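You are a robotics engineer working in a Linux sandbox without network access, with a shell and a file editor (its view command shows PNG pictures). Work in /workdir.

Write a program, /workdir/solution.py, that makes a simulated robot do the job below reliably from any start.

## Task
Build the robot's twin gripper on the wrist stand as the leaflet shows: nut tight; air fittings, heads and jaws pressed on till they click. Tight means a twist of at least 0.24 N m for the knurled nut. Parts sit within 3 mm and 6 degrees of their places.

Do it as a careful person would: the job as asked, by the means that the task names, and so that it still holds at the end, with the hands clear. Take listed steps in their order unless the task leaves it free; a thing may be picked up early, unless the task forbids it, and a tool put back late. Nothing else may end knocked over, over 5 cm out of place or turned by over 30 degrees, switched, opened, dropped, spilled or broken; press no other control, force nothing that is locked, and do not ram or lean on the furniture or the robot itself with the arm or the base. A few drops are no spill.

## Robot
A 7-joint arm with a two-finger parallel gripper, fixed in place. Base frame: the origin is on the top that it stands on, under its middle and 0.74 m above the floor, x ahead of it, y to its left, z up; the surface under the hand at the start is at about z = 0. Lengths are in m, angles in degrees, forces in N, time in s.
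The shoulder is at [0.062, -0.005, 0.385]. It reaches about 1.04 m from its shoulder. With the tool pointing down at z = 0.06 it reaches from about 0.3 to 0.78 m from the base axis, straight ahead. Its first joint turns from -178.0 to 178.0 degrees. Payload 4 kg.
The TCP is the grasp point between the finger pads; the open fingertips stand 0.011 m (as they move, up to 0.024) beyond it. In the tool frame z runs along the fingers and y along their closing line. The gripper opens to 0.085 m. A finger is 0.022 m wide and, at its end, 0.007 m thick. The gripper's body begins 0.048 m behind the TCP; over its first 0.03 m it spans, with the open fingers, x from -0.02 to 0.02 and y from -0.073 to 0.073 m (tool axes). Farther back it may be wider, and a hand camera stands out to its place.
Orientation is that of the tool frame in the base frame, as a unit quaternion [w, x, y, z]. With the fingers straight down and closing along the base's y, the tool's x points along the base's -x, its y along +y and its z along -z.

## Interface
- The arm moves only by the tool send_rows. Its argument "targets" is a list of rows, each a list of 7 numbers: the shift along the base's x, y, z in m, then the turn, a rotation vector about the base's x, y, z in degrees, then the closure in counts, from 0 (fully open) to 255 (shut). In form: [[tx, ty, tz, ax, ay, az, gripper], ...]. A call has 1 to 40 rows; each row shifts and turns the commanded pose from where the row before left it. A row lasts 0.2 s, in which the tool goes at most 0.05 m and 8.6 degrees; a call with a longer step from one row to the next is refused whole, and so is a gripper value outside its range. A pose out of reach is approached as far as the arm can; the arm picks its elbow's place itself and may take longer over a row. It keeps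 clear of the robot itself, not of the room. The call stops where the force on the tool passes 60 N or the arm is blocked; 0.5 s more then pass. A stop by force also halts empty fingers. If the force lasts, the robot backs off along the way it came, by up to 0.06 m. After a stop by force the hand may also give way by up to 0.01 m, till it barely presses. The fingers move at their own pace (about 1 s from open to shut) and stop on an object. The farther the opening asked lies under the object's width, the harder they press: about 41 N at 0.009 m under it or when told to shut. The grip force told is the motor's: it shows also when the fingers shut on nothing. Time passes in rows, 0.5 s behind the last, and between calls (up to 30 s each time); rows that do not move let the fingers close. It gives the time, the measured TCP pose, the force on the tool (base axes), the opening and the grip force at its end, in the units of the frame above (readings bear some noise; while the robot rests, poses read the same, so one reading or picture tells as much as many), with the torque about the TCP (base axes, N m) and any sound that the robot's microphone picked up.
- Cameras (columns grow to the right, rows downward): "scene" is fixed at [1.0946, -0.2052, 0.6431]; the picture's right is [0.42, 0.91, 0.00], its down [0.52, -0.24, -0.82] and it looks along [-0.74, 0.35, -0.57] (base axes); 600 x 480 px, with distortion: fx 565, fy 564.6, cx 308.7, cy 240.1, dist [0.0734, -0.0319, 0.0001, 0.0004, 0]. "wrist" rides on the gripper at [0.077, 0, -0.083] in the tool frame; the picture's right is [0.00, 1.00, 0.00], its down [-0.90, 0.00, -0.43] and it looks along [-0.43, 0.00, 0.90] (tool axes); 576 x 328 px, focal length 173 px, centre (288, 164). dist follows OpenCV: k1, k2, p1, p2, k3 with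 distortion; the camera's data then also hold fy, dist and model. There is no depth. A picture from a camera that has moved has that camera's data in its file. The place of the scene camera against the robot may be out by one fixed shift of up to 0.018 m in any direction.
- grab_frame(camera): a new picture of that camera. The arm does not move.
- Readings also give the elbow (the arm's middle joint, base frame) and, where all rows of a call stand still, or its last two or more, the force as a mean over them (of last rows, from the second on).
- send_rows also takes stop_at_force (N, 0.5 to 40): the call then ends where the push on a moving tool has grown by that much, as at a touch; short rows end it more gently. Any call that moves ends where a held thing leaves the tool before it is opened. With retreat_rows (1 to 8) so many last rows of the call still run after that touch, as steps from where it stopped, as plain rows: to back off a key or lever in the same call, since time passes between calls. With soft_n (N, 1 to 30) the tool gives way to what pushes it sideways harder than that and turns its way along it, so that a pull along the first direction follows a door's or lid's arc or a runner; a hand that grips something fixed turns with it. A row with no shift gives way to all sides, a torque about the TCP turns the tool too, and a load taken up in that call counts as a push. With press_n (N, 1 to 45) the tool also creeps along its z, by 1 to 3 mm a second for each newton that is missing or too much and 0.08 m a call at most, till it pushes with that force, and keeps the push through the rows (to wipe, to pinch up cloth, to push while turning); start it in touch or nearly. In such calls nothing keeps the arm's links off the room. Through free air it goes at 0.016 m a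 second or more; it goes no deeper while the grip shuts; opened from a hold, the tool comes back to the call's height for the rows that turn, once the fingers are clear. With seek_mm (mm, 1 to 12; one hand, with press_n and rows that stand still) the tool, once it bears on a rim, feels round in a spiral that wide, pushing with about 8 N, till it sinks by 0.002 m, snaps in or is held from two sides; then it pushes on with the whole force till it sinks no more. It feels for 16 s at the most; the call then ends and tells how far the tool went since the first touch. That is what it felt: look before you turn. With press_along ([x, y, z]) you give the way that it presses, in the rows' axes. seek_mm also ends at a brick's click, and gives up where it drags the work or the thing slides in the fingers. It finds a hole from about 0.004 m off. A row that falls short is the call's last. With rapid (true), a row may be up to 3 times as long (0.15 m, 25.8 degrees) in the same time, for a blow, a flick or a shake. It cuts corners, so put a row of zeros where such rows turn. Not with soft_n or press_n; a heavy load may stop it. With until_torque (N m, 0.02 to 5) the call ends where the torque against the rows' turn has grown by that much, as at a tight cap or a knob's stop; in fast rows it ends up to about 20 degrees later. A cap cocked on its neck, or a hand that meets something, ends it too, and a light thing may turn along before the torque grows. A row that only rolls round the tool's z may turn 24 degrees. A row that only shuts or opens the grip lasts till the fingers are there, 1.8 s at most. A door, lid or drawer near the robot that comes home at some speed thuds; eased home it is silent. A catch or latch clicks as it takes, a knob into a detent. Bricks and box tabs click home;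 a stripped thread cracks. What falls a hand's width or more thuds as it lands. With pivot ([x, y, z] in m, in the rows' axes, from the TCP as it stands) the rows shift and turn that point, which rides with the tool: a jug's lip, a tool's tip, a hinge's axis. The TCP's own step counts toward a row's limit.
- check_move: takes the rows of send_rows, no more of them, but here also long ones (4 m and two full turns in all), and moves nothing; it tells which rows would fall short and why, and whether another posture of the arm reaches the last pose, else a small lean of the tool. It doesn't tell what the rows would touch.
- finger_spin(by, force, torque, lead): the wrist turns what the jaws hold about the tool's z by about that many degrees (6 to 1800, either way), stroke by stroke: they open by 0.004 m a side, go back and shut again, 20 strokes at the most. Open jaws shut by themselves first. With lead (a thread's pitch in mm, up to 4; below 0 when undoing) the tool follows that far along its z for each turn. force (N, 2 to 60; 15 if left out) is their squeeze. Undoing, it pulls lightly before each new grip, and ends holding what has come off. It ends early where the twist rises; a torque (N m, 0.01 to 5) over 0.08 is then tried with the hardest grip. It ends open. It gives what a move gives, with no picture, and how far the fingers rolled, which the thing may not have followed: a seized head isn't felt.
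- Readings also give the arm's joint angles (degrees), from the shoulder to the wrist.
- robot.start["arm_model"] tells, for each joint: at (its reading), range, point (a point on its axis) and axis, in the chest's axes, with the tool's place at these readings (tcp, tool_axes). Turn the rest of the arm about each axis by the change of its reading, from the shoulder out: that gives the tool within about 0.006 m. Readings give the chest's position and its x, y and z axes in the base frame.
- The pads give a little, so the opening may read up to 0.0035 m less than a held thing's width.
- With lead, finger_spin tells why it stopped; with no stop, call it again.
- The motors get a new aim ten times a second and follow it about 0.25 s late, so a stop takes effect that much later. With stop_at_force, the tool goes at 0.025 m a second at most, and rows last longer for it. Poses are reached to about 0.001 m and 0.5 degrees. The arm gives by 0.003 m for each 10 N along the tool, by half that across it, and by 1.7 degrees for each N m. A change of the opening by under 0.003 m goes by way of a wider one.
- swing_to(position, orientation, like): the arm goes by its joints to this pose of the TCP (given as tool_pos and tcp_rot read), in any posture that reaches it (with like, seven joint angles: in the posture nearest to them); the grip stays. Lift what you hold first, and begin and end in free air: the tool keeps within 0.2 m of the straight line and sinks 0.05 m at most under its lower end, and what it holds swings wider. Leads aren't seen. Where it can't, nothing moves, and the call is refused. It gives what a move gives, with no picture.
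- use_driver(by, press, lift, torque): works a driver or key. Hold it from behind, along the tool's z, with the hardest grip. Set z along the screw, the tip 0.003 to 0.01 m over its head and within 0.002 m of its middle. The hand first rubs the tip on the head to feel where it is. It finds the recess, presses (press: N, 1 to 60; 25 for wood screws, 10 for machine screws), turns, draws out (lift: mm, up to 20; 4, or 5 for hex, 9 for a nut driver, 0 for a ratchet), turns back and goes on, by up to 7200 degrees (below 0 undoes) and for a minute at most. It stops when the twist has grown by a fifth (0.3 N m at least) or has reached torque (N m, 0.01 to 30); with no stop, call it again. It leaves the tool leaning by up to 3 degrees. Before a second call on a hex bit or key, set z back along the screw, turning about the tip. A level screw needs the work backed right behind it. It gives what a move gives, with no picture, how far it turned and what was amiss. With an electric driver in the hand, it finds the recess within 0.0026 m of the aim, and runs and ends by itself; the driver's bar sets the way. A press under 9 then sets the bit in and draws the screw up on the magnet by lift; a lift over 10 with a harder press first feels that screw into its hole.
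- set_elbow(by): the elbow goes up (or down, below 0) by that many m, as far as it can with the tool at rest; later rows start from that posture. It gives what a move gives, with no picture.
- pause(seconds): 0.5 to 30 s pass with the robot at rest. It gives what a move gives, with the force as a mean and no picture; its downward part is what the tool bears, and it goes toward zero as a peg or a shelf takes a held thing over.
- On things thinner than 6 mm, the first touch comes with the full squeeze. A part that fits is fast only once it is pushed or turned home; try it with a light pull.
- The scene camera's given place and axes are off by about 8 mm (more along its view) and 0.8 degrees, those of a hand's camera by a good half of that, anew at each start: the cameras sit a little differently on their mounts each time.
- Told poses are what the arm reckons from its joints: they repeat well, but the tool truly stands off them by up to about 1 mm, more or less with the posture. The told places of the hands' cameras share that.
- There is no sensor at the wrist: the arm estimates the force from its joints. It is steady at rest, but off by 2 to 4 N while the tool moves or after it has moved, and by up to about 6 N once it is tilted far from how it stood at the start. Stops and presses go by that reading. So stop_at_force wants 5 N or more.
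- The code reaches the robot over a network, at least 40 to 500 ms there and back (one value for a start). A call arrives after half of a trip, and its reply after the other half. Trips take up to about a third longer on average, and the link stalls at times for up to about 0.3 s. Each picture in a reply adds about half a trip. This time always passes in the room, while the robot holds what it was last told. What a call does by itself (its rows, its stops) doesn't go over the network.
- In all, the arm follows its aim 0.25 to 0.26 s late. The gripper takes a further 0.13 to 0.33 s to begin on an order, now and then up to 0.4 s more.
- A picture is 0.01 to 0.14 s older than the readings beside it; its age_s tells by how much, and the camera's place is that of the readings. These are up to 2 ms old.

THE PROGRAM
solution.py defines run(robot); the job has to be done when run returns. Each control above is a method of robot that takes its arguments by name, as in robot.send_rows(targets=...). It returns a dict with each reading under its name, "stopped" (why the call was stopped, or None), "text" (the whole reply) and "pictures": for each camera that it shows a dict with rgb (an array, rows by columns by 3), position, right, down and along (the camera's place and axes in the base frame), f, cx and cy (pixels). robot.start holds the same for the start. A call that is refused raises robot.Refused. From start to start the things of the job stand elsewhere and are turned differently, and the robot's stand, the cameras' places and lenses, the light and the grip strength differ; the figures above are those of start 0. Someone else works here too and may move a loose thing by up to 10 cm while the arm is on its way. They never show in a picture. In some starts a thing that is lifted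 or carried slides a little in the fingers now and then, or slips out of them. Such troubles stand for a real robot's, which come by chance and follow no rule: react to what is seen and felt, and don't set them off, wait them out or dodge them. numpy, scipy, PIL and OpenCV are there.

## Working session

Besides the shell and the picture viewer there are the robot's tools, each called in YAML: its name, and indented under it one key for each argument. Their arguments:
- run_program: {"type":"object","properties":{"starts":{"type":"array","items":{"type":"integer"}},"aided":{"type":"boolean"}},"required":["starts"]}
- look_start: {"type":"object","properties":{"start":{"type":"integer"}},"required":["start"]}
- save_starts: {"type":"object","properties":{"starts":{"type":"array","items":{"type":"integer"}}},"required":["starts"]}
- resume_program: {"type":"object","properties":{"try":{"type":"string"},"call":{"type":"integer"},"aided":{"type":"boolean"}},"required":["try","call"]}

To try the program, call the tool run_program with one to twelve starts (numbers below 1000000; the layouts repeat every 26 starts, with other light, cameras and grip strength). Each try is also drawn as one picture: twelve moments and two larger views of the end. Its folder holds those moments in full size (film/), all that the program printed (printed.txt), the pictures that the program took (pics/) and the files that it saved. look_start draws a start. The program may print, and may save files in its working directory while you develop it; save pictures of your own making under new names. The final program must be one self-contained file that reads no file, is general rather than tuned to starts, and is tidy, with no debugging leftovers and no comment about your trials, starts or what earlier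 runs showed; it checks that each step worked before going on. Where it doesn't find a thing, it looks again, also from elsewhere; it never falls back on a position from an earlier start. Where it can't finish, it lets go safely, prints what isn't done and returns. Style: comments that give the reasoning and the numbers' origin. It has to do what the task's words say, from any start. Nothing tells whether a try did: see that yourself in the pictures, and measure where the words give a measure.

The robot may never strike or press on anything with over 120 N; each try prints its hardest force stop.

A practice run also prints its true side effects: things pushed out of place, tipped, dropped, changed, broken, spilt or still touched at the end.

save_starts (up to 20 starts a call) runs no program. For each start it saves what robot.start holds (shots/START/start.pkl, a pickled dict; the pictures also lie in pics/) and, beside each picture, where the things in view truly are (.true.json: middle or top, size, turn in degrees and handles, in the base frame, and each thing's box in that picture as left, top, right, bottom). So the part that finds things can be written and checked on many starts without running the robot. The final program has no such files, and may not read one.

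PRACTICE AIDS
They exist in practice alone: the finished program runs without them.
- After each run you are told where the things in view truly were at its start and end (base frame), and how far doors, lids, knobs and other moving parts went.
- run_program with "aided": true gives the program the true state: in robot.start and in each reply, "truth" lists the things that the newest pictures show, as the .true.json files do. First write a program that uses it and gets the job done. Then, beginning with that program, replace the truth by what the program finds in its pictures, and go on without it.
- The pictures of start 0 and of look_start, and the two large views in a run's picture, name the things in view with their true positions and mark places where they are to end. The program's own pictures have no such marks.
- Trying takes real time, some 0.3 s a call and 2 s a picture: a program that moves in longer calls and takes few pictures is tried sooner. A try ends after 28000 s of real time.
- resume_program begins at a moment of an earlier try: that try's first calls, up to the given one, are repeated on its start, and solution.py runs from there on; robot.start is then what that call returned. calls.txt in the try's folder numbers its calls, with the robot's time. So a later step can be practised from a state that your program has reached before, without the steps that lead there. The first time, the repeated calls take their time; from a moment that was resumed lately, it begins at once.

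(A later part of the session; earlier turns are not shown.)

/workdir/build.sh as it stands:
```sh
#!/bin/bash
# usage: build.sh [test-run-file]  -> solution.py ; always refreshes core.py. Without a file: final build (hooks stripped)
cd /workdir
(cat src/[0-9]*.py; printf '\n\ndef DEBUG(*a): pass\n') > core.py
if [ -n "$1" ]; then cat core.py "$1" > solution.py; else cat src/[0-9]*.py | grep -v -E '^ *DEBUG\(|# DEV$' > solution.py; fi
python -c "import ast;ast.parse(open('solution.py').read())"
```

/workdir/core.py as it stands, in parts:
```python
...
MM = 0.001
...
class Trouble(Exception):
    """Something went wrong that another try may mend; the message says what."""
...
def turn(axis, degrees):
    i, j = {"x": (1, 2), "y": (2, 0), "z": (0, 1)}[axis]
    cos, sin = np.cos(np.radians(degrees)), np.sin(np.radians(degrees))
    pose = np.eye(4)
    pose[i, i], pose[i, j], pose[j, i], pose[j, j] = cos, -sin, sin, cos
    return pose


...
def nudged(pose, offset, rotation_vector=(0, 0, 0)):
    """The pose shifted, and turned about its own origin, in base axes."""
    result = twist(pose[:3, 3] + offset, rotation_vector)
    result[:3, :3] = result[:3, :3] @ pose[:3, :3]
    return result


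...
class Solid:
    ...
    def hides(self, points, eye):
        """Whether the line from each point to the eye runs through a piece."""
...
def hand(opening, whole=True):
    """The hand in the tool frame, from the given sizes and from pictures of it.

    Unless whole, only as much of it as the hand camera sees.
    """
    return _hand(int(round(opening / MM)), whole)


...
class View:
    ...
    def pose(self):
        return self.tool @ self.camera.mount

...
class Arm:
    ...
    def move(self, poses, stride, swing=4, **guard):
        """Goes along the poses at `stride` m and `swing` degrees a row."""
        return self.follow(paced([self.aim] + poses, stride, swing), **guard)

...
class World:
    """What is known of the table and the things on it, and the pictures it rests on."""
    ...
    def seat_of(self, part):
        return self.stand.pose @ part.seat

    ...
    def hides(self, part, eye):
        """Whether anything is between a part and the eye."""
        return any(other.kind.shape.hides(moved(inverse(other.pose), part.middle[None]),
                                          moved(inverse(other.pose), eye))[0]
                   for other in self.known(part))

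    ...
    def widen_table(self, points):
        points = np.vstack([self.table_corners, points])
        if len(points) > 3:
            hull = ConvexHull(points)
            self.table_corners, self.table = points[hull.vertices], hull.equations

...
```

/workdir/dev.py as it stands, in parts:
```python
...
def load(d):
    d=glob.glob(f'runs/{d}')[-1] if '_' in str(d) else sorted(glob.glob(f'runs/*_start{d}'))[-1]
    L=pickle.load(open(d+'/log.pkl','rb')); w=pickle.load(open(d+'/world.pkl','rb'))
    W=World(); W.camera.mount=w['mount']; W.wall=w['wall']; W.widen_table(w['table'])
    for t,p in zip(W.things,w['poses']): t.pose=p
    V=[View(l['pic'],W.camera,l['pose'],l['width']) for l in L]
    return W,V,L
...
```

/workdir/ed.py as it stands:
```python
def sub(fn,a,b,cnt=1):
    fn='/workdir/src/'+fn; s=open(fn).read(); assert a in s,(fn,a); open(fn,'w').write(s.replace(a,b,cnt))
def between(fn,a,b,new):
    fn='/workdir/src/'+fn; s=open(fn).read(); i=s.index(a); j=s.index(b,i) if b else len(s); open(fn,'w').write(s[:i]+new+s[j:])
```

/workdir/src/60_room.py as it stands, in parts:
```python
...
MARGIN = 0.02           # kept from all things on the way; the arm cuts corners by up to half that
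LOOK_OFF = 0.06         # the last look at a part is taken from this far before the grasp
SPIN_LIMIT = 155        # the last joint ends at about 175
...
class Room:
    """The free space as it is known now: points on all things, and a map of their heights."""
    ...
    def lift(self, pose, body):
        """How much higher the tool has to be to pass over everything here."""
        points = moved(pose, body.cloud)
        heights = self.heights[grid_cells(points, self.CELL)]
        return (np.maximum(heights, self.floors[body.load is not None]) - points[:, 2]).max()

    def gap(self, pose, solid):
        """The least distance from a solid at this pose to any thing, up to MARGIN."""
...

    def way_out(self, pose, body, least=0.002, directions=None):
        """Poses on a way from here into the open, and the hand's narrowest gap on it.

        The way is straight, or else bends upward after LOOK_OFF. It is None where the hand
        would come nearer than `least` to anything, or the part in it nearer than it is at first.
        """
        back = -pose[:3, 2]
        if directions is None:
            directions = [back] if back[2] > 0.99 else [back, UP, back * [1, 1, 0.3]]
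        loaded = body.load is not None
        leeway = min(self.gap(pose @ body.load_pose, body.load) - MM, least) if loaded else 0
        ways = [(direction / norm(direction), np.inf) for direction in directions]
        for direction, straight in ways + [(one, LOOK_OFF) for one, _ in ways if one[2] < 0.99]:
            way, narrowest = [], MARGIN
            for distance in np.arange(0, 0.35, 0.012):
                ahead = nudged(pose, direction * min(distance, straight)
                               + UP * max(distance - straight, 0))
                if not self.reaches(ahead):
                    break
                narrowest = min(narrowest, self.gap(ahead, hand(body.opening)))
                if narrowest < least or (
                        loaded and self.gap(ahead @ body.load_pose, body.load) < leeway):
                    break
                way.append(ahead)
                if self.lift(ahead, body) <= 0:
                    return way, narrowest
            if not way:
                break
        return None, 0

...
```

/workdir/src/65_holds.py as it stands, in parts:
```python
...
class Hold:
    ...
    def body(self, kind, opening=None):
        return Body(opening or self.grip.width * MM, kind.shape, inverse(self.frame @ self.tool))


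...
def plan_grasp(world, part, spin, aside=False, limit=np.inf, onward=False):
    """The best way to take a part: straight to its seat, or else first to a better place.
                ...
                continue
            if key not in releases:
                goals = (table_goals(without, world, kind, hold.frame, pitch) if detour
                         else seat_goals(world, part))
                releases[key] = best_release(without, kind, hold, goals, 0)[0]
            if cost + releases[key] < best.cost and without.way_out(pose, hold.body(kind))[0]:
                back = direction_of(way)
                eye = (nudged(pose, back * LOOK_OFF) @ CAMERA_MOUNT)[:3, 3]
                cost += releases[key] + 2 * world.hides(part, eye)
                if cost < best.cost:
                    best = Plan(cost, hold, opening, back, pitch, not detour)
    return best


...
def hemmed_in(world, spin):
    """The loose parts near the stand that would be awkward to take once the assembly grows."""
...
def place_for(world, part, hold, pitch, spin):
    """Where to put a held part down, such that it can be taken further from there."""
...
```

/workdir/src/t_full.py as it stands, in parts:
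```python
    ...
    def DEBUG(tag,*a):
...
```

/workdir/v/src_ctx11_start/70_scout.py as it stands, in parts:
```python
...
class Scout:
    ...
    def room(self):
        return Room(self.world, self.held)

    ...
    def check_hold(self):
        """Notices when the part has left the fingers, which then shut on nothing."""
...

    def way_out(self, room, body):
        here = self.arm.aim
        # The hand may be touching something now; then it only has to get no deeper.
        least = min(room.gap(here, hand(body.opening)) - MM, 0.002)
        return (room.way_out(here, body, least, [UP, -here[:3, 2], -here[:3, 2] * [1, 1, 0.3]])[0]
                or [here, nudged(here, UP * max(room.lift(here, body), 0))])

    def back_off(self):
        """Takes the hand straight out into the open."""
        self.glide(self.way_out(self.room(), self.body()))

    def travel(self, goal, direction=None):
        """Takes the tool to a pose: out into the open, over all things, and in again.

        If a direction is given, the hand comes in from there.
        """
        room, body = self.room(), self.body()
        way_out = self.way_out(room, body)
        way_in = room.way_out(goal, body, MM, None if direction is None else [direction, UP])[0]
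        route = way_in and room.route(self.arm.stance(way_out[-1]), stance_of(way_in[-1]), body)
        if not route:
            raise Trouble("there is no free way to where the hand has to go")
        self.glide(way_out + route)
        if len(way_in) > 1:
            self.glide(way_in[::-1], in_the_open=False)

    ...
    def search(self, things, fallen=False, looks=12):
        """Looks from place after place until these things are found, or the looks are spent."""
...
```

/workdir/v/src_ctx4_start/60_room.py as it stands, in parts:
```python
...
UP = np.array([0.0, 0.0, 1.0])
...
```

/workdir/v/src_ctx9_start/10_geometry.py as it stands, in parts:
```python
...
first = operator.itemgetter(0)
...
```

```bash
cd /workdir; cp -r src v/src_ctx12_start; python - <<'E'
from ed import *
sub('src/60_room.py','''LOOK_OFF = 0.06 ''','''SPARE = 0.003           # more room wanted for a held part: its place in the hand is that unsure
LOOK_OFF = 0.06 ''')
sub('src/60_room.py','''    def way_out(self, pose, body, least=0.002, directions=None):''','''    def way_out(self, pose, body, least=0.002, directions=None, spare=0):''')
sub('src/60_room.py','''        The way is straight, or else bends upward after LOOK_OFF. It is None where the hand
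        would come nearer than `least` to anything, or the part in it nearer than it is at first.
''','''        The way is straight, or else bends upward after LOOK_OFF. It is None where the hand
        would come nearer than `least` to anything. A part in it has to keep `spare` more,
        or else to come no nearer than it is at first.
''')
sub('src/60_room.py','''        leeway = min(self.gap(pose @ body.load_pose, body.load) - MM, least) if loaded else 0
''','''        leeway = loaded and min(self.gap(pose @ body.load_pose, body.load) - MM, least + spare)
''')
sub('src/65_holds.py','''                cost += releases[key] + 2 * world.hides(part, eye)
''','''                tight = not without.way_out(pose, hold.body(kind), spare=SPARE)[0]
                cost += releases[key] + 2 * world.hides(part, eye) + 4 * tight
''')
between('src/70_scout.py','''    def way_out(self, room, body):''','''    def back_off(self):''','''    def way_out(self, room, body):
        """Poses from here into the open. Out of a tight spot, the hand first feels its way."""
        arm, here = self.arm, self.arm.aim
        directions = [UP, -here[:3, 2], -here[:3, 2] * [1, 1, 0.3]]
        # The hand may be touching something now; then it only has to get no deeper.
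        least = min(room.gap(here, hand(body.opening)) - MM, 0.002)
        if way := room.way_out(here, body, least, directions, SPARE)[0]:
            return way
        # The three roomiest ways are tried, also sideways from under the bar, and last straight up.
        directions += [turn("z", heading)[:3, :3] @ (1, 0, 0.5) for heading in range(0, 360, 45)]
        ways = (room.way_out(here, body, least - less, [direction], spare)[0]
                for spare, less in ((SPARE, 0), (0, 0), (0, 0.002), (0, 0.004))
                for direction in directions)
        straight_up = [nudged(here, UP * max(room.lift(here, body), 0))]
        for way in [*itertools.islice(filter(None, ways), 3), straight_up]:
            # A part weighs under 4 N and the force reads up to 6 N off, so 15 N is an obstacle.
            stopped = arm.move(way, 0.005, stop_at_force=15)
            DEBUG('felt out', np.round((way[-1] - here)[:3, 3] * 1000), stopped, arm.force)
            self.check_hold()
            if not stopped:
                return way[-1:]
            arm.move([here], 0.005, stop_at_force=15)
        raise Trouble("the hand's way out is blocked")

''')
E
sed -n '/def way_out/,/def travel/p' src/70_scout.py; ./build.sh src/t_full.py; cat ed.py
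```

```text
    def way_out(self, room, body):
        here = self.arm.aim
        # The hand may be touching something now; then it only has to get no deeper.
        least = min(room.gap(here, hand(body.opening)) - MM, 0.002)
        return (room.way_out(here, body, least, [UP, -here[:3, 2], -here[:3, 2] * [1, 1, 0.3]])[0]
                or [here, nudged(here, UP * max(room.lift(here, body), 0))])

    def back_off(self):
        """Takes the hand straight out into the open."""
        self.glide(self.way_out(self.room(), self.body()))

    def travel(self, goal, direction=None):
def sub(fn,a,b,cnt=1):
    fn='/workdir/src/'+fn; s=open(fn).read(); assert a in s,(fn,a); open(fn,'w').write(s.replace(a,b,cnt))
def between(fn,a,b,new):
    fn='/workdir/src/'+fn; s=open(fn).read(); i=s.index(a); j=s.index(b,i) if b else len(s); open(fn,'w').write(s[:i]+new+s[j:])Traceback (most recent call last):
  File "<stdin>", line 2, in <module>
  File "/workdir/ed.py", line 2, in sub
    fn='/workdir/src/'+fn; s=open(fn).read(); assert a in s,(fn,a); open(fn,'w').write(s.replace(a,b,cnt))
                             ~~~~^^^^
FileNotFoundError: [Errno 2] No such file or directory: '/workdir/src/src/60_room.py'
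```

```bash
cd /workdir; python - <<'E'
from ed import *
sub('60_room.py','''LOOK_OFF = 0.06 ''','''SPARE = 0.003           # more room wanted for a held part: its place in the hand is that unsure
LOOK_OFF = 0.06 ''')
sub('60_room.py','''    def way_out(self, pose, body, least=0.002, directions=None):''','''    def way_out(self, pose, body, least=0.002, directions=None, spare=0):''')
sub('60_room.py','''        The way is straight, or else bends upward after LOOK_OFF. It is None where the hand
        would come nearer than `least` to anything, or the part in it nearer than it is at first.
''','''        The way is straight, or else bends upward after LOOK_OFF. It is None where the hand
        would come nearer than `least` to anything. A part in it has to keep `spare` more,
        or else to come no nearer than it is at first.
''')
sub('60_room.py','''        leeway = min(self.gap(pose @ body.load_pose, body.load) - MM, least) if loaded else 0
''','''        leeway = loaded and min(self.gap(pose @ body.load_pose, body.load) - MM, least + spare)
''')
sub('65_holds.py','''                cost += releases[key] + 2 * world.hides(part, eye)
''','''                tight = not without.way_out(pose, hold.body(kind), spare=SPARE)[0]
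                cost += releases[key] + 2 * world.hides(part, eye) + 4 * tight
''')
between('70_scout.py','''    def way_out(self, room, body):''','''    def back_off(self):''','''    def way_out(self, room, body):
        """Poses from here into the open. Out of a tight spot, the hand first feels its way."""
        arm, here = self.arm, self.arm.aim
        directions = [UP, -here[:3, 2], -here[:3, 2] * [1, 1, 0.3]]
        # The hand may be touching something now; then it only has to get no deeper.
        least = min(room.gap(here, hand(body.opening)) - MM, 0.002)
        if way := room.way_out(here, body, least, directions, SPARE)[0]:
            return way
        # The three roomiest ways are tried, also sideways from under the bar, and last straight up.
        directions += [turn("z", heading)[:3, :3] @ (1, 0, 0.5) for heading in range(0, 360, 45)]
        ways = (room.way_out(here, body, least - less, [direction], spare)[0]
                for spare, less in ((SPARE, 0), (0, 0), (0, 0.002), (0, 0.004))
                for direction in directions)
        straight_up = [nudged(here, UP * max(room.lift(here, body), 0))]
        for way in [*itertools.islice(filter(None, ways), 3), straight_up]:
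            # A part weighs under 4 N and the force reads up to 6 N off, so 15 N is an obstacle.
            stopped = arm.move(way, 0.005, stop_at_force=15)
            DEBUG('felt out', np.round((way[-1] - here)[:3, 3] * 1000), stopped, arm.force)
            self.check_hold()
            if not stopped:
                return way[-1:]
            arm.move([here], 0.005, stop_at_force=15)
        raise Trouble("the hand's way out is blocked")

''')
E
./build.sh src/t_full.py; diff -r v/src_ctx12_start src | grep -c '^[<>]'
cat > t42.py <<'E'
# ideal world, every layout: what is put aside before the bar, and which ways out stay tight
from dev import *
import os,sys,re,multiprocessing as mp
def one(L):
    d=[d for pat in ('024','021','020') for d in sorted(glob.glob(f'runs/{pat}_start*')) if int(d.split('start')[1])%26==L and os.path.exists(d+'/world.pkl')][0]
    c=int(re.search(r'\[(\d+) \d+s\] STEP carrier',open(d+'/log.txt').read()).group(1))
    c=max(int(x) for x in re.findall(r'\[(\d+) \d+s\] STEP thin dowel',open(d+'/log.txt').read()))
    w=pickle.load(open(f'{d}/ck_{c}.pkl','rb')); W=World(); W.camera.mount=w['mount']; W.wall=w['wall']; W.widen_table(w['table'])
    for t,p,q in zip(W.things,w['poses'],w['seated']): t.pose=p; t.seated=t.done=q
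    p=W.parts[1]; p.pose=W.seat_of(p); p.seated=p.done=True
    out=f'L{L}'
    for spare in (0,.003):
        core.SPARE=spare
        out+=' | aside '+str([x.kind.name for x in hemmed_in(W,0)])
    aside=hemmed_in(W,0)
    for p in aside+W.parts[2:]:
        if p.pose is None: continue
        a=p in aside
        pl=plan_grasp(W,p,0,a)
        if pl.hold is None: out+=f' [{p.kind.name}: none]'
        else:
            g=p.pose@pl.hold.frame@pl.hold.tool
            if not Room(W,p).way_out(g,pl.hold.body(p.kind),spare=.003)[0]: out+=f' [{p.kind.name}: tight {pl.cost:.1f}]'
        if a:
            aside.remove(p); p.pose=place_for(W,p,pl.hold,pl.pitch,0) if pl.hold else p.pose
        else: p.pose=W.seat_of(p); p.seated=p.done=True
    return out
with mp.Pool(2) as P:
    for r in P.imap(one,range(26)): print(r,flush=True)
E
time python t42.py
```

```text
34
L0 | aside ['blue gripper head'] | aside ['blue gripper head']
L1 | aside ['air fitting'] | aside ['air fitting']
L2 | aside ['blue gripper head', 'black vee jaw'] | aside ['blue gripper head', 'black vee jaw']
L3 | aside [] | aside [] [carrier bar: none]
L4 | aside [] | aside []
L5 | aside [] | aside []
L6 | aside [] | aside []
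L7 | aside ['orange gripper head'] | aside ['orange gripper head']
Still running in the background as job /tmp/bash_jobs.1000/5268f6e3dbcd (pid 16333).
```

```bash
cd /workdir; ps aux --sort=-%cpu | head -5 | cut -c1-160; cat /tmp/bash_jobs.1000/5268f6e3dbcd/stderr | tail; tail -3 /tmp/bash_jobs.1000/5268f6e3dbcd/stdout; free -m | head -2
```

```text
USER       PID %CPU %MEM    VSZ   RSS TTY      STAT START   TIME COMMAND
root     14694  0.5  0.0      0     0 ?        I    08:09   0:32 [kdamond.0]
L7 | aside ['orange gripper head'] | aside ['orange gripper head']
L8 | aside ['black vee jaw'] | aside ['black vee jaw']
L9 | aside [] | aside ['blue gripper head']
               total        used        free      shared  buff/cache   available
Mem:            3984         502        3451          13         276        3481
```

```bash
cd /workdir; kill -- -$(cat /tmp/bash_jobs.1000/5268f6e3dbcd/pid); cat /tmp/bash_jobs.1000/5268f6e3dbcd/stdout | tail -3; sed -i 's/range(26)/range(10,26)/' t42.py; time OMP_NUM_THREADS=1 OPENBLAS_NUM_THREADS=1 MKL_NUM_THREADS=1 timeout 560 python t42.py
```

```text
L7 | aside ['orange gripper head'] | aside ['orange gripper head']
L8 | aside ['black vee jaw'] | aside ['black vee jaw']
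L9 | aside [] | aside ['blue gripper head']
L10 | aside [] | aside ['black vee jaw']
L11 | aside ['black vee jaw'] | aside ['black vee jaw']
L12 | aside ['black vee jaw', 'white vee jaw'] | aside ['black vee jaw', 'white vee jaw']
L13 | aside ['black vee jaw'] | aside ['black vee jaw']
L14 | aside [] | aside []
L15 | aside ['air fitting', 'black vee jaw'] | aside ['air fitting', 'black vee jaw']
L16 | aside ['black vee jaw'] | aside ['black vee jaw']
L17 | aside [] | aside []
L18 | aside ['blue gripper head', 'orange gripper head'] | aside ['blue gripper head', 'orange gripper head']
L19 | aside ['thick washer'] | aside ['thick washer']
L20 | aside ['knurled nut', 'blue gripper head'] | aside ['knurled nut', 'blue gripper head']
L21 | aside [] | aside []
L22 | aside ['blue gripper head'] | aside ['knurled nut', 'blue gripper head'] [blue gripper head: tight 15.4]
L23 | aside ['black vee jaw', 'black vee jaw'] | aside ['black vee jaw', 'black vee jaw']
L24 | aside ['thick washer', 'black vee jaw'] | aside ['thick washer', 'black vee jaw']
L25 | aside ['white vee jaw'] | aside ['white vee jaw']
real	7m14.135s
user	13m2.862s
sys	0m0.483s
```

```bash
cd /workdir; echo '{"cap":2000,"drop":0,"until":"orange gripper head","resume":"/workdir/runs/042_start321/ck_223.pkl"}' > cfg.json; ./build.sh src/t_full.py
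```

```text
(no output)
```

resume_program:
  try: "042_start321"
  call: 223
  aided: true

```text
start 321: the program ran to its end; ended at 630 s after 19 calls; force stops 0; side effects: none; picture: runs/043_start321/film.png
truly, at the start (base frame, m): thick dowel middle [0.359, 0.297, 0.016], turned -45.0 degrees; thin dowel middle [0.195, 0.337, 0.016], turned 22.0 degrees; carrier bar middle [0.719, 0.697, 0.011], turned 39.0 degrees; thick washer middle [0.32, 0.597, 0.005], turned -71.0 degrees; knurled nut middle [0.238, 0.619, 0.011], turned -92.0 degrees; air fitting middle [0.209, 0.567, 0.019], turned 64.0 degrees; air fitting middle [0.322, 0.236, 0.019], turned 127.0 degrees; blue gripper head middle [0.434, 0.548, 0.028], turned 59.0 degrees; black vee jaw middle [0.453, 0.428, 0.022], turned 155.0 degrees; black vee jaw middle [0.455, 0.723, 0.022], turned 12.0 degrees; orange gripper head middle [0.108, 0.555, 0.028], turned 139.0 degrees; white vee jaw middle [0.217, 0.078, 0.022], turned 63.0 degrees; white vee jaw middle [0.025, 0.269, 0.022], turned -8.0 degrees; dowel holder middle [0.198, 0.198, 0.008], turned -135.0 degrees
truly, at the end (base frame, m): thick dowel middle [0.337, 0.485, 0.063], turned -29.0 degrees; thin dowel middle [0.293, 0.442, 0.063], turned 10.0 degrees; carrier bar middle [0.315, 0.463, 0.071], turned -136.0 degrees; thick washer middle [0.315, 0.464, 0.077], turned -71.0 degrees; knurled nut middle [0.315, 0.463, 0.093], turned -113.0 degrees; air fitting middle [0.395, 0.543, 0.081], turned 60.0 degrees; air fitting middle [0.234, 0.384, 0.081], turned 152.0 degrees; blue gripper head middle [0.364, 0.512, 0.1], turned 45.0 degrees; black vee jaw middle [0.453, 0.428, 0.022], turned 155.0 degrees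; black vee jaw middle [0.455, 0.723, 0.022], turned 12.0 degrees; orange gripper head middle [0.108, 0.555, 0.028], turned 139.0 degrees; white vee jaw middle [0.217, 0.078, 0.022], turned 63.0 degrees; white vee jaw middle [0.025, 0.269, 0.022], turned -8.0 degrees; leaflet middle [0.479, 0.189, 0.133], turned -134.0 degrees; dowel holder middle [0.198, 0.198, 0.008], turned -135.0 degrees
calls 242 t 629 cpu 8 seated 8 catches 3 unheard 0
```

```bash
cd /workdir; cut -c1-260 runs/043_start321/log.txt; echo '{"cap":2500,"drop":0.12}' > cfg.json
```

```text
[223 0s] STEP blue gripper head cpu 1
[228 606s] confirm v0 blue gripper head [434.4 547.5   0.1] moved [-0.5  1.2  0. ] err (array([-0.1,  0.7, -0.5]), -0.4) cost 8.5 lean 25 spin -75 seat True w42 off0 pitch 0
[231 612s] closed 42.0 None F [-0.5  0.7 -0.8] grip 34.8
[232 612s] grasped v1 [0. 0. 0.] 0.65 err (array([-0.4, -0. , -0.7]), -0.3)
[233 617s] felt out [54.  0. 39.] None [ 2.  -0.8 -3.9]
[236 621s] held v2 [-0.2  0.   0.2] 0.68  [-0.2  0.   0.2] 0.67 err (array([-0.6,  0.4, -0.3]), 0.1)
[236 621s] seat v2 [ 0.1 -0.2  0.1 -0.5] 0.7 held err (array([-0.6,  0.4, -0.3]), 0.1)
[237 623s] push [ 0.2  0.2 12.2] aim [ 0.  0. 13.] F [ 0.1 -1.  -3.6]  42.0
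[238 625s] push [0.1 0.5 2.7] aim [0. 0. 3.] F [ 0.3  0.  -4.7]  42.0
[239 626s]   * send_rows {} None snap
[239 626s] push [0.3 0.2 0.4] aim [ 0.  0. -4.] F [-0.9 -2.8  5.4] snap 42.0
[242 629s] height v3 [ 0.3  0.7 -0.1] 0.8 err (array([-0.3, -0.1, -0.5]), -0.1)
[242 629s] STEP orange gripper head cpu 8
[242 629s] UNTIL
```

run_program:
  starts: [321,322,308,315,304,310]
  aided: true

```text
start 321: the program ran to its end; ended at 822 s after 385 calls; force stops 0; side effects: none; picture: runs/044_start321/film.png
truly, at the start (base frame, m): thick dowel middle [0.359, 0.297, 0.016], turned -45.0 degrees; thin dowel middle [0.195, 0.337, 0.016], turned 22.0 degrees; carrier bar middle [0.719, 0.697, 0.011], turned 39.0 degrees; thick washer middle [0.32, 0.597, 0.005], turned -71.0 degrees; knurled nut middle [0.238, 0.619, 0.011], turned -92.0 degrees; air fitting middle [0.209, 0.567, 0.019], turned 64.0 degrees; air fitting middle [0.322, 0.236, 0.019], turned 127.0 degrees; blue gripper head middle [0.434, 0.548, 0.028], turned 59.0 degrees; black vee jaw middle [0.453, 0.428, 0.022], turned 155.0 degrees; black vee jaw middle [0.455, 0.723, 0.022], turned 12.0 degrees; orange gripper head middle [0.108, 0.555, 0.028], turned 139.0 degrees; white vee jaw middle [0.217, 0.078, 0.022], turned 63.0 degrees; white vee jaw middle [0.025, 0.269, 0.022], turned -8.0 degrees; dowel holder middle [0.198, 0.198, 0.008], turned -135.0 degrees
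truly, at the end (base frame, m): thick dowel middle [0.336, 0.485, 0.063], turned -33.0 degrees; thin dowel middle [0.292, 0.441, 0.063], turned 19.0 degrees; carrier bar middle [0.314, 0.463, 0.071], turned -135.0 degrees; thick washer middle [0.314, 0.464, 0.077], turned -132.0 degrees; knurled nut middle [0.315, 0.463, 0.093], turned -116.0 degrees; air fitting middle [0.394, 0.543, 0.081], turned 60.0 degrees; air fitting middle [0.234, 0.383, 0.081], turned 133.0 degrees; blue gripper head middle [0.363, 0.512, 0.1], turned 45.0 degrees; black vee jaw middle [0.343, 0.532, 0.138], turned -135.0 degrees; black vee jaw middle [0.383, 0.492, 0.138], turned 45.0 degrees; orange gripper head middle [0.266, 0.414, 0.1], turned -135.0 degrees; white vee jaw middle [0.285, 0.395, 0.138], turned 45.0 degrees; white vee jaw middle [0.246, 0.434, 0.138], turned 45.0 degrees; dowel holder middle [0.198, 0.198, 0.008], turned -135.0 degrees; leaflet middle [0.479, 0.189, 0.133], turned -134.0 degrees
Trying again: the blue gripper head slipped out of the fingers.
calls 385 t 822 cpu 79 seated 13 catches 8 unheard 0

start 322: the program ran to its end; ended at 1217 s after 605 calls; force stops 0; side effects: none; picture: runs/044_start322/film.png
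truly, at the start (base frame, m): thick dowel middle [0.692, 0.172, 0.016], turned -107.0 degrees; thin dowel middle [0.528, 0.118, 0.016], turned 61.0 degrees; carrier bar middle [0.865, 0.087, 0.011], turned -180.0 degrees; thick washer middle [0.308, 0.31, 0.005], turned 170.0 degrees; knurled nut middle [0.638, 0.394, 0.011], turned -147.0 degrees; air fitting middle [0.219, 0.036, 0.019], turned 38.0 degrees; air fitting middle [0.395, 0.317, 0.019], turned 83.0 degrees; blue gripper head middle [0.438, 0.089, 0.028], turned -155.0 degrees; black vee jaw middle [0.783, 0.267, 0.022], turned 147.0 degrees; black vee jaw middle [0.675, 0.245, 0.022], turned 41.0 degrees; orange gripper head middle [0.648, 0.087, 0.028], turned -155.0 degrees; white vee jaw middle [0.115, 0.371, 0.022], turned -24.0 degrees; white vee jaw middle [0.421, 0.256, 0.022], turned -72.0 degrees
truly, at the end (base frame, m): thick dowel middle [0.581, 0.205, 0.063], turned -92.0 degrees; thin dowel middle [0.519, 0.205, 0.063], turned 94.0 degrees; carrier bar middle [0.551, 0.205, 0.071], turned -180.0 degrees; thick washer middle [0.55, 0.205, 0.077], turned 150.0 degrees; knurled nut middle [0.55, 0.205, 0.093], turned -170.0 degrees; air fitting middle [0.438, 0.204, 0.081], turned 55.0 degrees; air fitting middle [0.664, 0.206, 0.081], turned 61.0 degrees; blue gripper head middle [0.62, 0.205, 0.1], turned -180.0 degrees; black vee jaw middle [0.62, 0.177, 0.138], turned 180.0 degrees; black vee jaw middle [0.62, 0.233, 0.138], turned 0.0 degrees; orange gripper head middle [0.482, 0.205, 0.1], turned -180.0 degrees; white vee jaw middle [0.482, 0.177, 0.138], turned 0.0 degrees; white vee jaw middle [0.482, 0.233, 0.138], turned 180.0 degrees; leaflet middle [0.481, -0.095, 0.133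], turned 179.0 degrees; dowel holder middle [0.28, 0.1, 0.008], turned 180.0 degrees
Trying again: the blue gripper head slipped out of the fingers.
Trying again: the orange gripper head slipped out of the fingers.
Trying again: the blue gripper head was hemmed in.
Trying again: the blue gripper head slipped out of the fingers.
Trying again: the blue gripper head isn't where it was seen.
Trying again: the black vee jaw slipped out of the fingers.
Trying again: the white vee jaw slipped out of the fingers.
Trying again: the white vee jaw slipped out of the fingers.
calls 605 t 1217 cpu 153 seated 13 catches 8 unheard 0

start 308: the program ran to its end; ended at 1120 s after 478 calls; force stops 0; side effects: none; picture: runs/044_start308/film.png
truly, at the start (base frame, m): thick dowel middle [0.103, -0.618, 0.016], turned 7.0 degrees; thin dowel middle [-0.034, -0.477, 0.016], turned 67.0 degrees; carrier bar middle [0.225, -0.092, 0.011], turned -81.0 degrees; thick washer middle [0.053, -0.559, 0.005], turned -122.0 degrees; knurled nut middle [0.157, -0.468, 0.011], turned -39.0 degrees; air fitting middle [0.049, -0.368, 0.019], turned 83.0 degrees; air fitting middle [0.371, -0.57, 0.019], turned 98.0 degrees; blue gripper head middle [0.123, -0.15, 0.028], turned -74.0 degrees; black vee jaw middle [0.258, -0.289, 0.022], turned 171.0 degrees; black vee jaw middle [0.049, -0.242, 0.022], turned 3.0 degrees; orange gripper head middle [0.444, -0.681, 0.028], turned 132.0 degrees; white vee jaw middle [0.136, -0.752, 0.022], turned 57.0 degrees; white vee jaw middle [0.191, -0.532, 0.022], turned -133.0 degrees; leaflet middle [0.438, -0.326, 0.133], turned -96.0 degrees
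truly, at the end (base frame, m): thick dowel middle [0.145, -0.319, 0.063], turned 37.0 degrees; thin dowel middle [0.145, -0.381, 0.063], turned 61.0 degrees; carrier bar middle [0.145, -0.351, 0.071], turned -90.0 degrees; thick washer middle [0.145, -0.351, 0.077], turned -106.0 degrees; knurled nut middle [0.145, -0.35, 0.093], turned -36.0 degrees; air fitting middle [0.145, -0.238, 0.081], turned 132.0 degrees; air fitting middle [0.145, -0.464, 0.081], turned 85.0 degrees; blue gripper head middle [0.145, -0.282, 0.1], turned -90.0 degrees; black vee jaw middle [0.117, -0.282, 0.138], turned 90.0 degrees; black vee jaw middle [0.173, -0.282, 0.138], turned 90.0 degrees; orange gripper head middle [0.145, -0.42, 0.1], turned 90.0 degrees; white vee jaw middle [0.173, -0.42, 0.138], turned 90.0 degrees; white vee jaw middle [0.117, -0.42, 0.138], turned -90.0 degrees; leaflet middle [0.438, -0.326, 0.133], turned -96.0 degrees; dowel holder middle [0.25, -0.62, 0.008], turned -90.0 degrees
Trying again: the thin dowel slipped out of the fingers.
Trying again: the grasp on the knurled nut failed.
Trying again: the blue gripper head slipped out of the fingers.
Trying again: the orange gripper head slipped out of the fingers.
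Trying again: the orange gripper head slipped out of the fingers.
calls 478 t 1120 cpu 125 seated 13 catches 8 unheard 0

start 315: the program ran to its end; ended at 841 s after 387 calls; force stops 0; side effects: none; picture: runs/044_start315/film.png
truly, at the start (base frame, m): thick dowel middle [0.565, -0.211, 0.016], turned 135.0 degrees; thin dowel middle [0.746, 0.037, 0.016], turned 121.0 degrees; carrier bar middle [0.015, -0.165, 0.011], turned -11.0 degrees; thick washer middle [0.271, -0.295, 0.005], turned -34.0 degrees; knurled nut middle [0.526, -0.097, 0.011], turned -82.0 degrees; air fitting middle [0.762, -0.113, 0.019], turned -131.0 degrees; air fitting middle [0.611, -0.27, 0.019], turned 175.0 degrees; blue gripper head middle [0.479, -0.022, 0.028], turned -102.0 degrees; black vee jaw middle [0.29, -0.043, 0.022], turned 112.0 degrees; black vee jaw middle [0.205, -0.231, 0.022], turned 131.0 degrees; orange gripper head middle [0.399, -0.299, 0.028], turned -174.0 degrees; white vee jaw middle [0.6, -0.166, 0.022], turned -75.0 degrees; white vee jaw middle [0.813, -0.152, 0.022], turned 8.0 degrees; dowel holder middle [0.67, -0.05, 0.008], turned 0.0 degrees; leaflet middle [0.35, 0.152, 0.133], turned 3.0 degrees
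truly, at the end (base frame, m): thin dowel middle [0.431, -0.155, 0.063], turned 92.0 degrees; carrier bar middle [0.4, -0.155, 0.071], turned 0.0 degrees; thick washer middle [0.401, -0.155, 0.077], turned 40.0 degrees; knurled nut middle [0.4, -0.155, 0.093], turned -107.0 degrees; air fitting middle [0.513, -0.156, 0.081], turned -136.0 degrees; air fitting middle [0.287, -0.154, 0.081], turned 165.0 degrees; blue gripper head middle [0.331, -0.155, 0.1], turned 180.0 degrees; black vee jaw middle [0.331, -0.183, 0.138], turned 0.0 degrees; black vee jaw middle [0.331, -0.127, 0.138], turned 180.0 degrees; orange gripper head middle [0.469, -0.156, 0.1], turned 180.0 degrees; white vee jaw middle [0.469, -0.184, 0.138], turned 180.0 degrees; white vee jaw middle [0.47, -0.128, 0.138], turned -1.0 degrees; dowel holder middle [0.67, -0.05, 0.008], turned 0.0 degrees; leaflet middle [0.35, 0.152, 0.133], turned 3.0 degrees
Trying again: the carrier bar was hemmed in.
Trying again: the thick washer slipped out of the fingers.
Trying again: the white vee jaw slipped out of the fingers.
calls 387 t 841 cpu 92 seated 13 catches 8 unheard 0

start 304: the program ran to its end; ended at 778 s after 327 calls; force stops 0; side effects: none; picture: runs/044_start304/film.png
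truly, at the start (base frame, m): thick dowel middle [0.508, -0.465, 0.016], turned 6.0 degrees; thin dowel middle [0.357, -0.253, 0.016], turned 107.0 degrees; carrier bar middle [0.366, 0.132, 0.011], turned 12.0 degrees; thick washer middle [0.215, -0.488, 0.005], turned 100.0 degrees; knurled nut middle [0.273, -0.405, 0.011], turned -83.0 degrees; air fitting middle [0.21, -0.439, 0.019], turned 54.0 degrees; air fitting middle [0.184, -0.546, 0.019], turned 173.0 degrees; blue gripper head middle [0.271, -0.053, 0.028], turned 35.0 degrees; black vee jaw middle [0.421, -0.116, 0.022], turned 171.0 degrees; black vee jaw middle [0.231, 0.213, 0.022], turned 169.0 degrees; orange gripper head middle [0.096, -0.169, 0.028], turned 83.0 degrees; white vee jaw middle [0.408, -0.303, 0.022], turned 160.0 degrees; white vee jaw middle [0.29, -0.631, 0.022], turned 3.0 degrees; dowel holder middle [0.35, -0.47, 0.008], turned -90.0 degrees
truly, at the end (base frame, m): thin dowel middle [0.245, -0.231, 0.063], turned 97.0 degrees; carrier bar middle [0.245, -0.2, 0.071], turned -91.0 degrees; thick washer middle [0.245, -0.2, 0.077], turned 130.0 degrees; knurled nut middle [0.245, -0.2, 0.093], turned -86.0 degrees; air fitting middle [0.246, -0.087, 0.081], turned 172.0 degrees; air fitting middle [0.244, -0.313, 0.081], turned -163.0 degrees; blue gripper head middle [0.246, -0.131, 0.1], turned 89.0 degrees; black vee jaw middle [0.218, -0.131, 0.138], turned 89.0 degrees; black vee jaw middle [0.274, -0.132, 0.138], turned 89.0 degrees; orange gripper head middle [0.245, -0.269, 0.1], turned 90.0 degrees; white vee jaw middle [0.217, -0.269, 0.138], turned 90.0 degrees; white vee jaw middle [0.273, -0.269, 0.138], turned 90.0 degrees; dowel holder middle [0.35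, -0.47, 0.008], turned -90.0 degrees; leaflet middle [0.559, -0.192, 0.133], turned -92.0 degrees
Trying again: the black vee jaw isn't where it was seen.
calls 327 t 778 cpu 66 seated 13 catches 8 unheard 0

start 310: the program ran to its end; ended at 975 s after 437 calls; force stops 0; side effects: none; picture: runs/044_start310/film.png
truly, at the start (base frame, m): thick dowel middle [0.653, 0.12, 0.016], turned 1.0 degrees; thin dowel middle [0.736, 0.243, 0.016], turned -168.0 degrees; carrier bar middle [0.166, 0.267, 0.011], turned -2.0 degrees; thick washer middle [0.581, 0.203, 0.005], turned 0.0 degrees; knurled nut middle [0.373, 0.286, 0.011], turned -176.0 degrees; air fitting middle [0.879, 0.24, 0.019], turned -69.0 degrees; air fitting middle [0.625, 0.033, 0.019], turned 132.0 degrees; blue gripper head middle [0.396, 0.013, 0.028], turned -92.0 degrees; black vee jaw middle [0.17, 0.088, 0.022], turned 43.0 degrees; black vee jaw middle [0.289, 0.17, 0.022], turned 125.0 degrees; orange gripper head middle [0.505, 0.054, 0.028], turned 78.0 degrees; white vee jaw middle [0.568, 0.121, 0.022], turned 54.0 degrees; white vee jaw middle [0.514, 0.301, 0.022], turned 132.0 degrees; dowel holder middle [0.72, 0.3, 0.008], turned 0.0 degrees
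truly, at the end (base frame, m): thick dowel middle [0.419, 0.195, 0.063], turned 6.0 degrees; thin dowel middle [0.481, 0.195, 0.063], turned -151.0 degrees; carrier bar middle [0.45, 0.195, 0.071], turned 0.0 degrees; thick washer middle [0.45, 0.195, 0.077], turned 26.0 degrees; knurled nut middle [0.45, 0.195, 0.093], turned 159.0 degrees; air fitting middle [0.563, 0.195, 0.081], turned -58.0 degrees; air fitting middle [0.337, 0.196, 0.081], turned 165.0 degrees; blue gripper head middle [0.381, 0.196, 0.1], turned 0.0 degrees; black vee jaw middle [0.381, 0.224, 0.138], turned 0.0 degrees; black vee jaw middle [0.381, 0.168, 0.138], turned 180.0 degrees; orange gripper head middle [0.519, 0.195, 0.1], turned 180.0 degrees; white vee jaw middle [0.52, 0.223, 0.138], turned 180.0 degrees; white vee jaw middle [0.519, 0.167, 0.138], turned -180.0 degrees; leaflet middle [0.507, 0.498, 0.133], turned -2.0 degrees; dowel holder middle [0.72, 0.3, 0.008], turned 0.0 degrees
Trying again: the grasp on the thick washer failed.
Trying again: there is no free way to where the hand has to go.
Trying again: the black vee jaw slipped out of the fingers.
calls 437 t 975 cpu 83 seated 13 catches 8 unheard 0
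```

```bash
cd /workdir; grep -H -E "felt out|BLOCKED" runs/044_*/log.txt | cut -c1-170; echo; grep -E "FORCED|recovered|PRINT|thud|STEP" runs/044_start322/log.txt | cut -c1-210; echo; n=$(grep -n "no free way" runs/044_start310/log.txt | head -1 | cut -d: -f1); sed -n "$((n-10)),$((n+8))p" runs/044_start310/log.txt | cut -c1-220
python - <<'E'
import pickle
L=pickle.load(open('/workdir/runs/044_start322/log.pkl','rb')); last=None
for i,l in enumerate(L):
    for t in l['truth'] or []:
        if t['name']=='leaflet':
            c=(round(t['centre'][0],3),round(t['centre'][1],3))
            if c!=last: print(i,l['call'],c,'prev seen at',prev if last else None)
            last=c; prev=(i,l['call'])
E
```

```text
runs/044_start310/log.txt:[307 741s] felt out [ 0.  0. 47.] None [ 1.1  1.9 -2.7]
runs/044_start310/log.txt:[308 742s] felt out [0. 0. 0.] None [ 0.6  1.4 -2.6]

[38 92s] STEP thick dowel cpu 40
[53 118s] STEP thin dowel cpu 43
[69 146s] STEP carrier bar cpu 50
[100 207s] STEP thick washer cpu 63
[116 233s] STEP knurled nut cpu 65
[145 459s] STEP air fitting cpu 66
[162 486s] STEP air fitting cpu 67
[183 515s] STEP blue gripper head cpu 68
[192 532s] FORCED DROP blue gripper head [601.5 190.8 126.1]
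[193 533s] PRINT Trying again: the blue gripper head slipped out of the fingers.
[220 588s] recovered v52 blue gripper head 0 (array([608.1,  21.3,  21. ]), 'up', [-1.0, 0.0, 0.0], 'flat', np.True_, 'err', (array([ 0.8, -0.7,  0. ]), -0.9)) cpu 90
[229 611s] PRINT Trying again: the orange gripper head slipped out of the fingers.
[247 636s] recovered v58 orange gripper head 0 (array([395.6, 216.5,   0.1]), 'up', [0.0, 0.0, 1.0], 'flat', np.True_, 'err', (array([ 0.6,  0.5, -0.5]), 0.2)) cpu 107
[263 670s] PRINT Trying again: the blue gripper head was hemmed in.
[287 709s] PRINT Trying again: the blue gripper head slipped out of the fingers.
[301 731s] recovered v67 blue gripper head 0 (array([189. , 357.2,  21. ]), 'up', [-1.0, 0.0, 0.0], 'flat', np.True_, 'err', (array([-0.1,  0.4,  0. ]), -1.4)) cpu 118
[327 775s] PRINT Trying again: the blue gripper head isn't where it was seen.
[345 802s] STEP orange gripper head cpu 122
[361 826s] STEP black vee jaw cpu 123
[371 842s] FORCED DROP black vee jaw [620.1 233.9 151.8]
[372 843s] PRINT Trying again: the black vee jaw slipped out of the fingers.
[388 870s] recovered v85 black vee jaw 0 (array([453.5, 248.5,  14. ]), 'up', [1.0, 0.0, -0.0], 'flat', np.True_, 'err', (array([0.6, 1.1, 0. ]), 0.2)) cpu 133
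[431 941s] STEP black vee jaw cpu 135
[464 990s] STEP white vee jaw cpu 136
[485 1024s] FORCED DROP white vee jaw [362.  202.8  80.5]
[486 1025s] PRINT Trying again: the white vee jaw slipped out of the fingers.
[511 1067s] recovered v102 white vee jaw 0 (array([217.4, 172.3,  14. ]), 'up', [-1.0, 0.0, 0.0], 'flat', np.True_, 'err', (array([-0.2,  0.7,  0. ]), -11.3)) cpu 145
[521 1087s] PRINT Trying again: the white vee jaw slipped out of the fingers.
[536 1110s] recovered v108 white vee jaw 0 (array([233.3, 205.3,  14. ]), 'up', [-1.0, 0.0, 0.0], 'flat', np.True_, 'err', (array([0.2, 1.3, 0. ]), 14.8)) cpu 151
[576 1171s] STEP white vee jaw cpu 152

[287 709s] seat v58 [-0.1  0.2 -0.5 -0.3] 0.7 held err (array([ 0.4, -0.9,  0.1]), 0.1)
[288 711s] push [ 0.3  0.1 15. ] aim [ 0.  0. 15.] F [ 1.5  1.2 -1.5]  28.0
[289 714s] push [-0.3 -0.1  3.4] aim [0. 0. 3.] F [ 1.4 -0.1 -0.1]  28.0
[290 715s] push [-0.1 -0.2  1.9] aim [0.  0.  1.9] F [ 0.8  0.5 -0.1]  28.0
[296 720s] height v59 [-0.2  0.4  0.3] 0.86 err (array([ 0.3, -1.1, -2. ]), -0.0)
[296 720s] STEP black vee jaw cpu 70
[302 730s] confirm v60 black vee jaw [169.8  87.9   0.1] moved [-0.9  1.4  0. ] err (array([-1. ,  1.3,  0. ]), 0.3) cost 6.0 lean 35 spin -35 seat True w28 off0 pitch 0
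[305 737s] closed 28.0 None F [0.4 1.6 1.6] grip 21.1
[306 737s] grasped v61 [0. 0. 0.] 0.74 err (array([-1.1,  0.9, -0.2]), 0.5)
[307 741s] felt out [ 0.  0. 47.] None [ 1.1  1.9 -2.7]
[307 741s] PRINT Trying again: there is no free way to where the hand has to go.
[308 742s] felt out [0. 0. 0.] None [ 0.6  1.4 -2.6]
[309 744s] FORCED DROP black vee jaw [282.   64.9  45.2]
[310 745s] PRINT Trying again: the black vee jaw slipped out of the fingers.
[331 779s] recovered v65 black vee jaw 0 (array([249.,  91.,   9.]), 'up', [-0.0, 1.0, -0.0], 'flat', np.True_, 'err', (array([ 0. , -0.4,  0. ]), 0.4)) cpu 80
[336 793s] confirm v66 black vee jaw [249.  91.   9.] moved [0.1 0.2 0. ] err (array([-0. , -0.2,  0. ]), 0.6) cost 10.2 lean 30 spin 28 seat False w28 off0 pitch 0
[339 799s] closed 28.0 None F [-0.4  1.   0.4] grip 20.7
[340 799s] grasped v67 [0. 0. 0.] 0.79 err (array([ 0.5, -0.4, -0.1]), -0.3)
[352 826s] held v68 [-0.2  0.   0.2] 0.77  [-0.6  0.   0.7] 0.79 err (array([ 0. , -0.1, -0.1]), -0.2)
0 2 (0.482, -0.082) prev seen at None
45 197 (0.481, -0.095) prev seen at (44, 191)
```

```bash
cd /workdir; ./build.sh; awk 'length>100' solution.py | wc -l; grep -c -E "DEBUG|cfg|DEV" solution.py; diff v/solution_run040.py solution.py; cp solution.py v/solution_run045.py; python -m pyflakes solution.py 2>/dev/null | head
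```

```text
0
0
1431a1432
> SPARE = 0.003           # more room wanted for a held part: its place in the hand is that unsure
1511c1512
<     def way_out(self, pose, body, least=0.002, directions=None):
---
>     def way_out(self, pose, body, least=0.002, directions=None, spare=0):
1515c1516,1517
<         would come nearer than `least` to anything, or the part in it nearer than it is at first.
---
>         would come nearer than `least` to anything. A part in it has to keep `spare` more,
>         or else to come no nearer than it is at first.
1521c1523
<         leeway = min(self.gap(pose @ body.load_pose, body.load) - MM, least) if loaded else 0
---
>         leeway = loaded and min(self.gap(pose @ body.load_pose, body.load) - MM, least + spare)
1799c1801,1802
<                 cost += releases[key] + 2 * world.hides(part, eye)
---
>                 tight = not without.way_out(pose, hold.body(kind), spare=SPARE)[0]
>                 cost += releases[key] + 2 * world.hides(part, eye) + 4 * tight
2084c2087,2089
<         here = self.arm.aim
---
>         """Poses from here into the open. Out of a tight spot, the hand first feels its way."""
>         arm, here = self.arm, self.arm.aim
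>         directions = [UP, -here[:3, 2], -here[:3, 2] * [1, 1, 0.3]]
2087,2088c2092,2107
<         return (room.way_out(here, body, least, [UP, -here[:3, 2], -here[:3, 2] * [1, 1, 0.3]])[0]
<                 or [here, nudged(here, UP * max(room.lift(here, body), 0))])
---
>         if way := room.way_out(here, body, least, directions, SPARE)[0]:
>             return way
>         # The three roomiest ways are tried, also sideways from under the bar, and last straight up.
>         directions += [turn("z", heading)[:3, :3] @ (1, 0, 0.5) for heading in range(0, 360, 45)]
>         ways = (room.way_out(here, body, least - less, [direction], spare)[0]
>                 for spare, less in ((SPARE, 0), (0, 0), (0, 0.002), (0, 0.004))
>                 for direction in directions)
>         straight_up = [nudged(here, UP * max(room.lift(here, body), 0))]
>         for way in [*itertools.islice(filter(None, ways), 3), straight_up]:
>             # A part weighs under 4 N and the force reads up to 6 N off, so 15 N is an obstacle.
>             stopped = arm.move(way, 0.005, stop_at_force=15)
>             self.check_hold()
>             if not stopped:
>                 return way[-1:]
>             arm.move([here], 0.005, stop_at_force=15)
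>         raise Trouble("the hand's way out is blocked")
```

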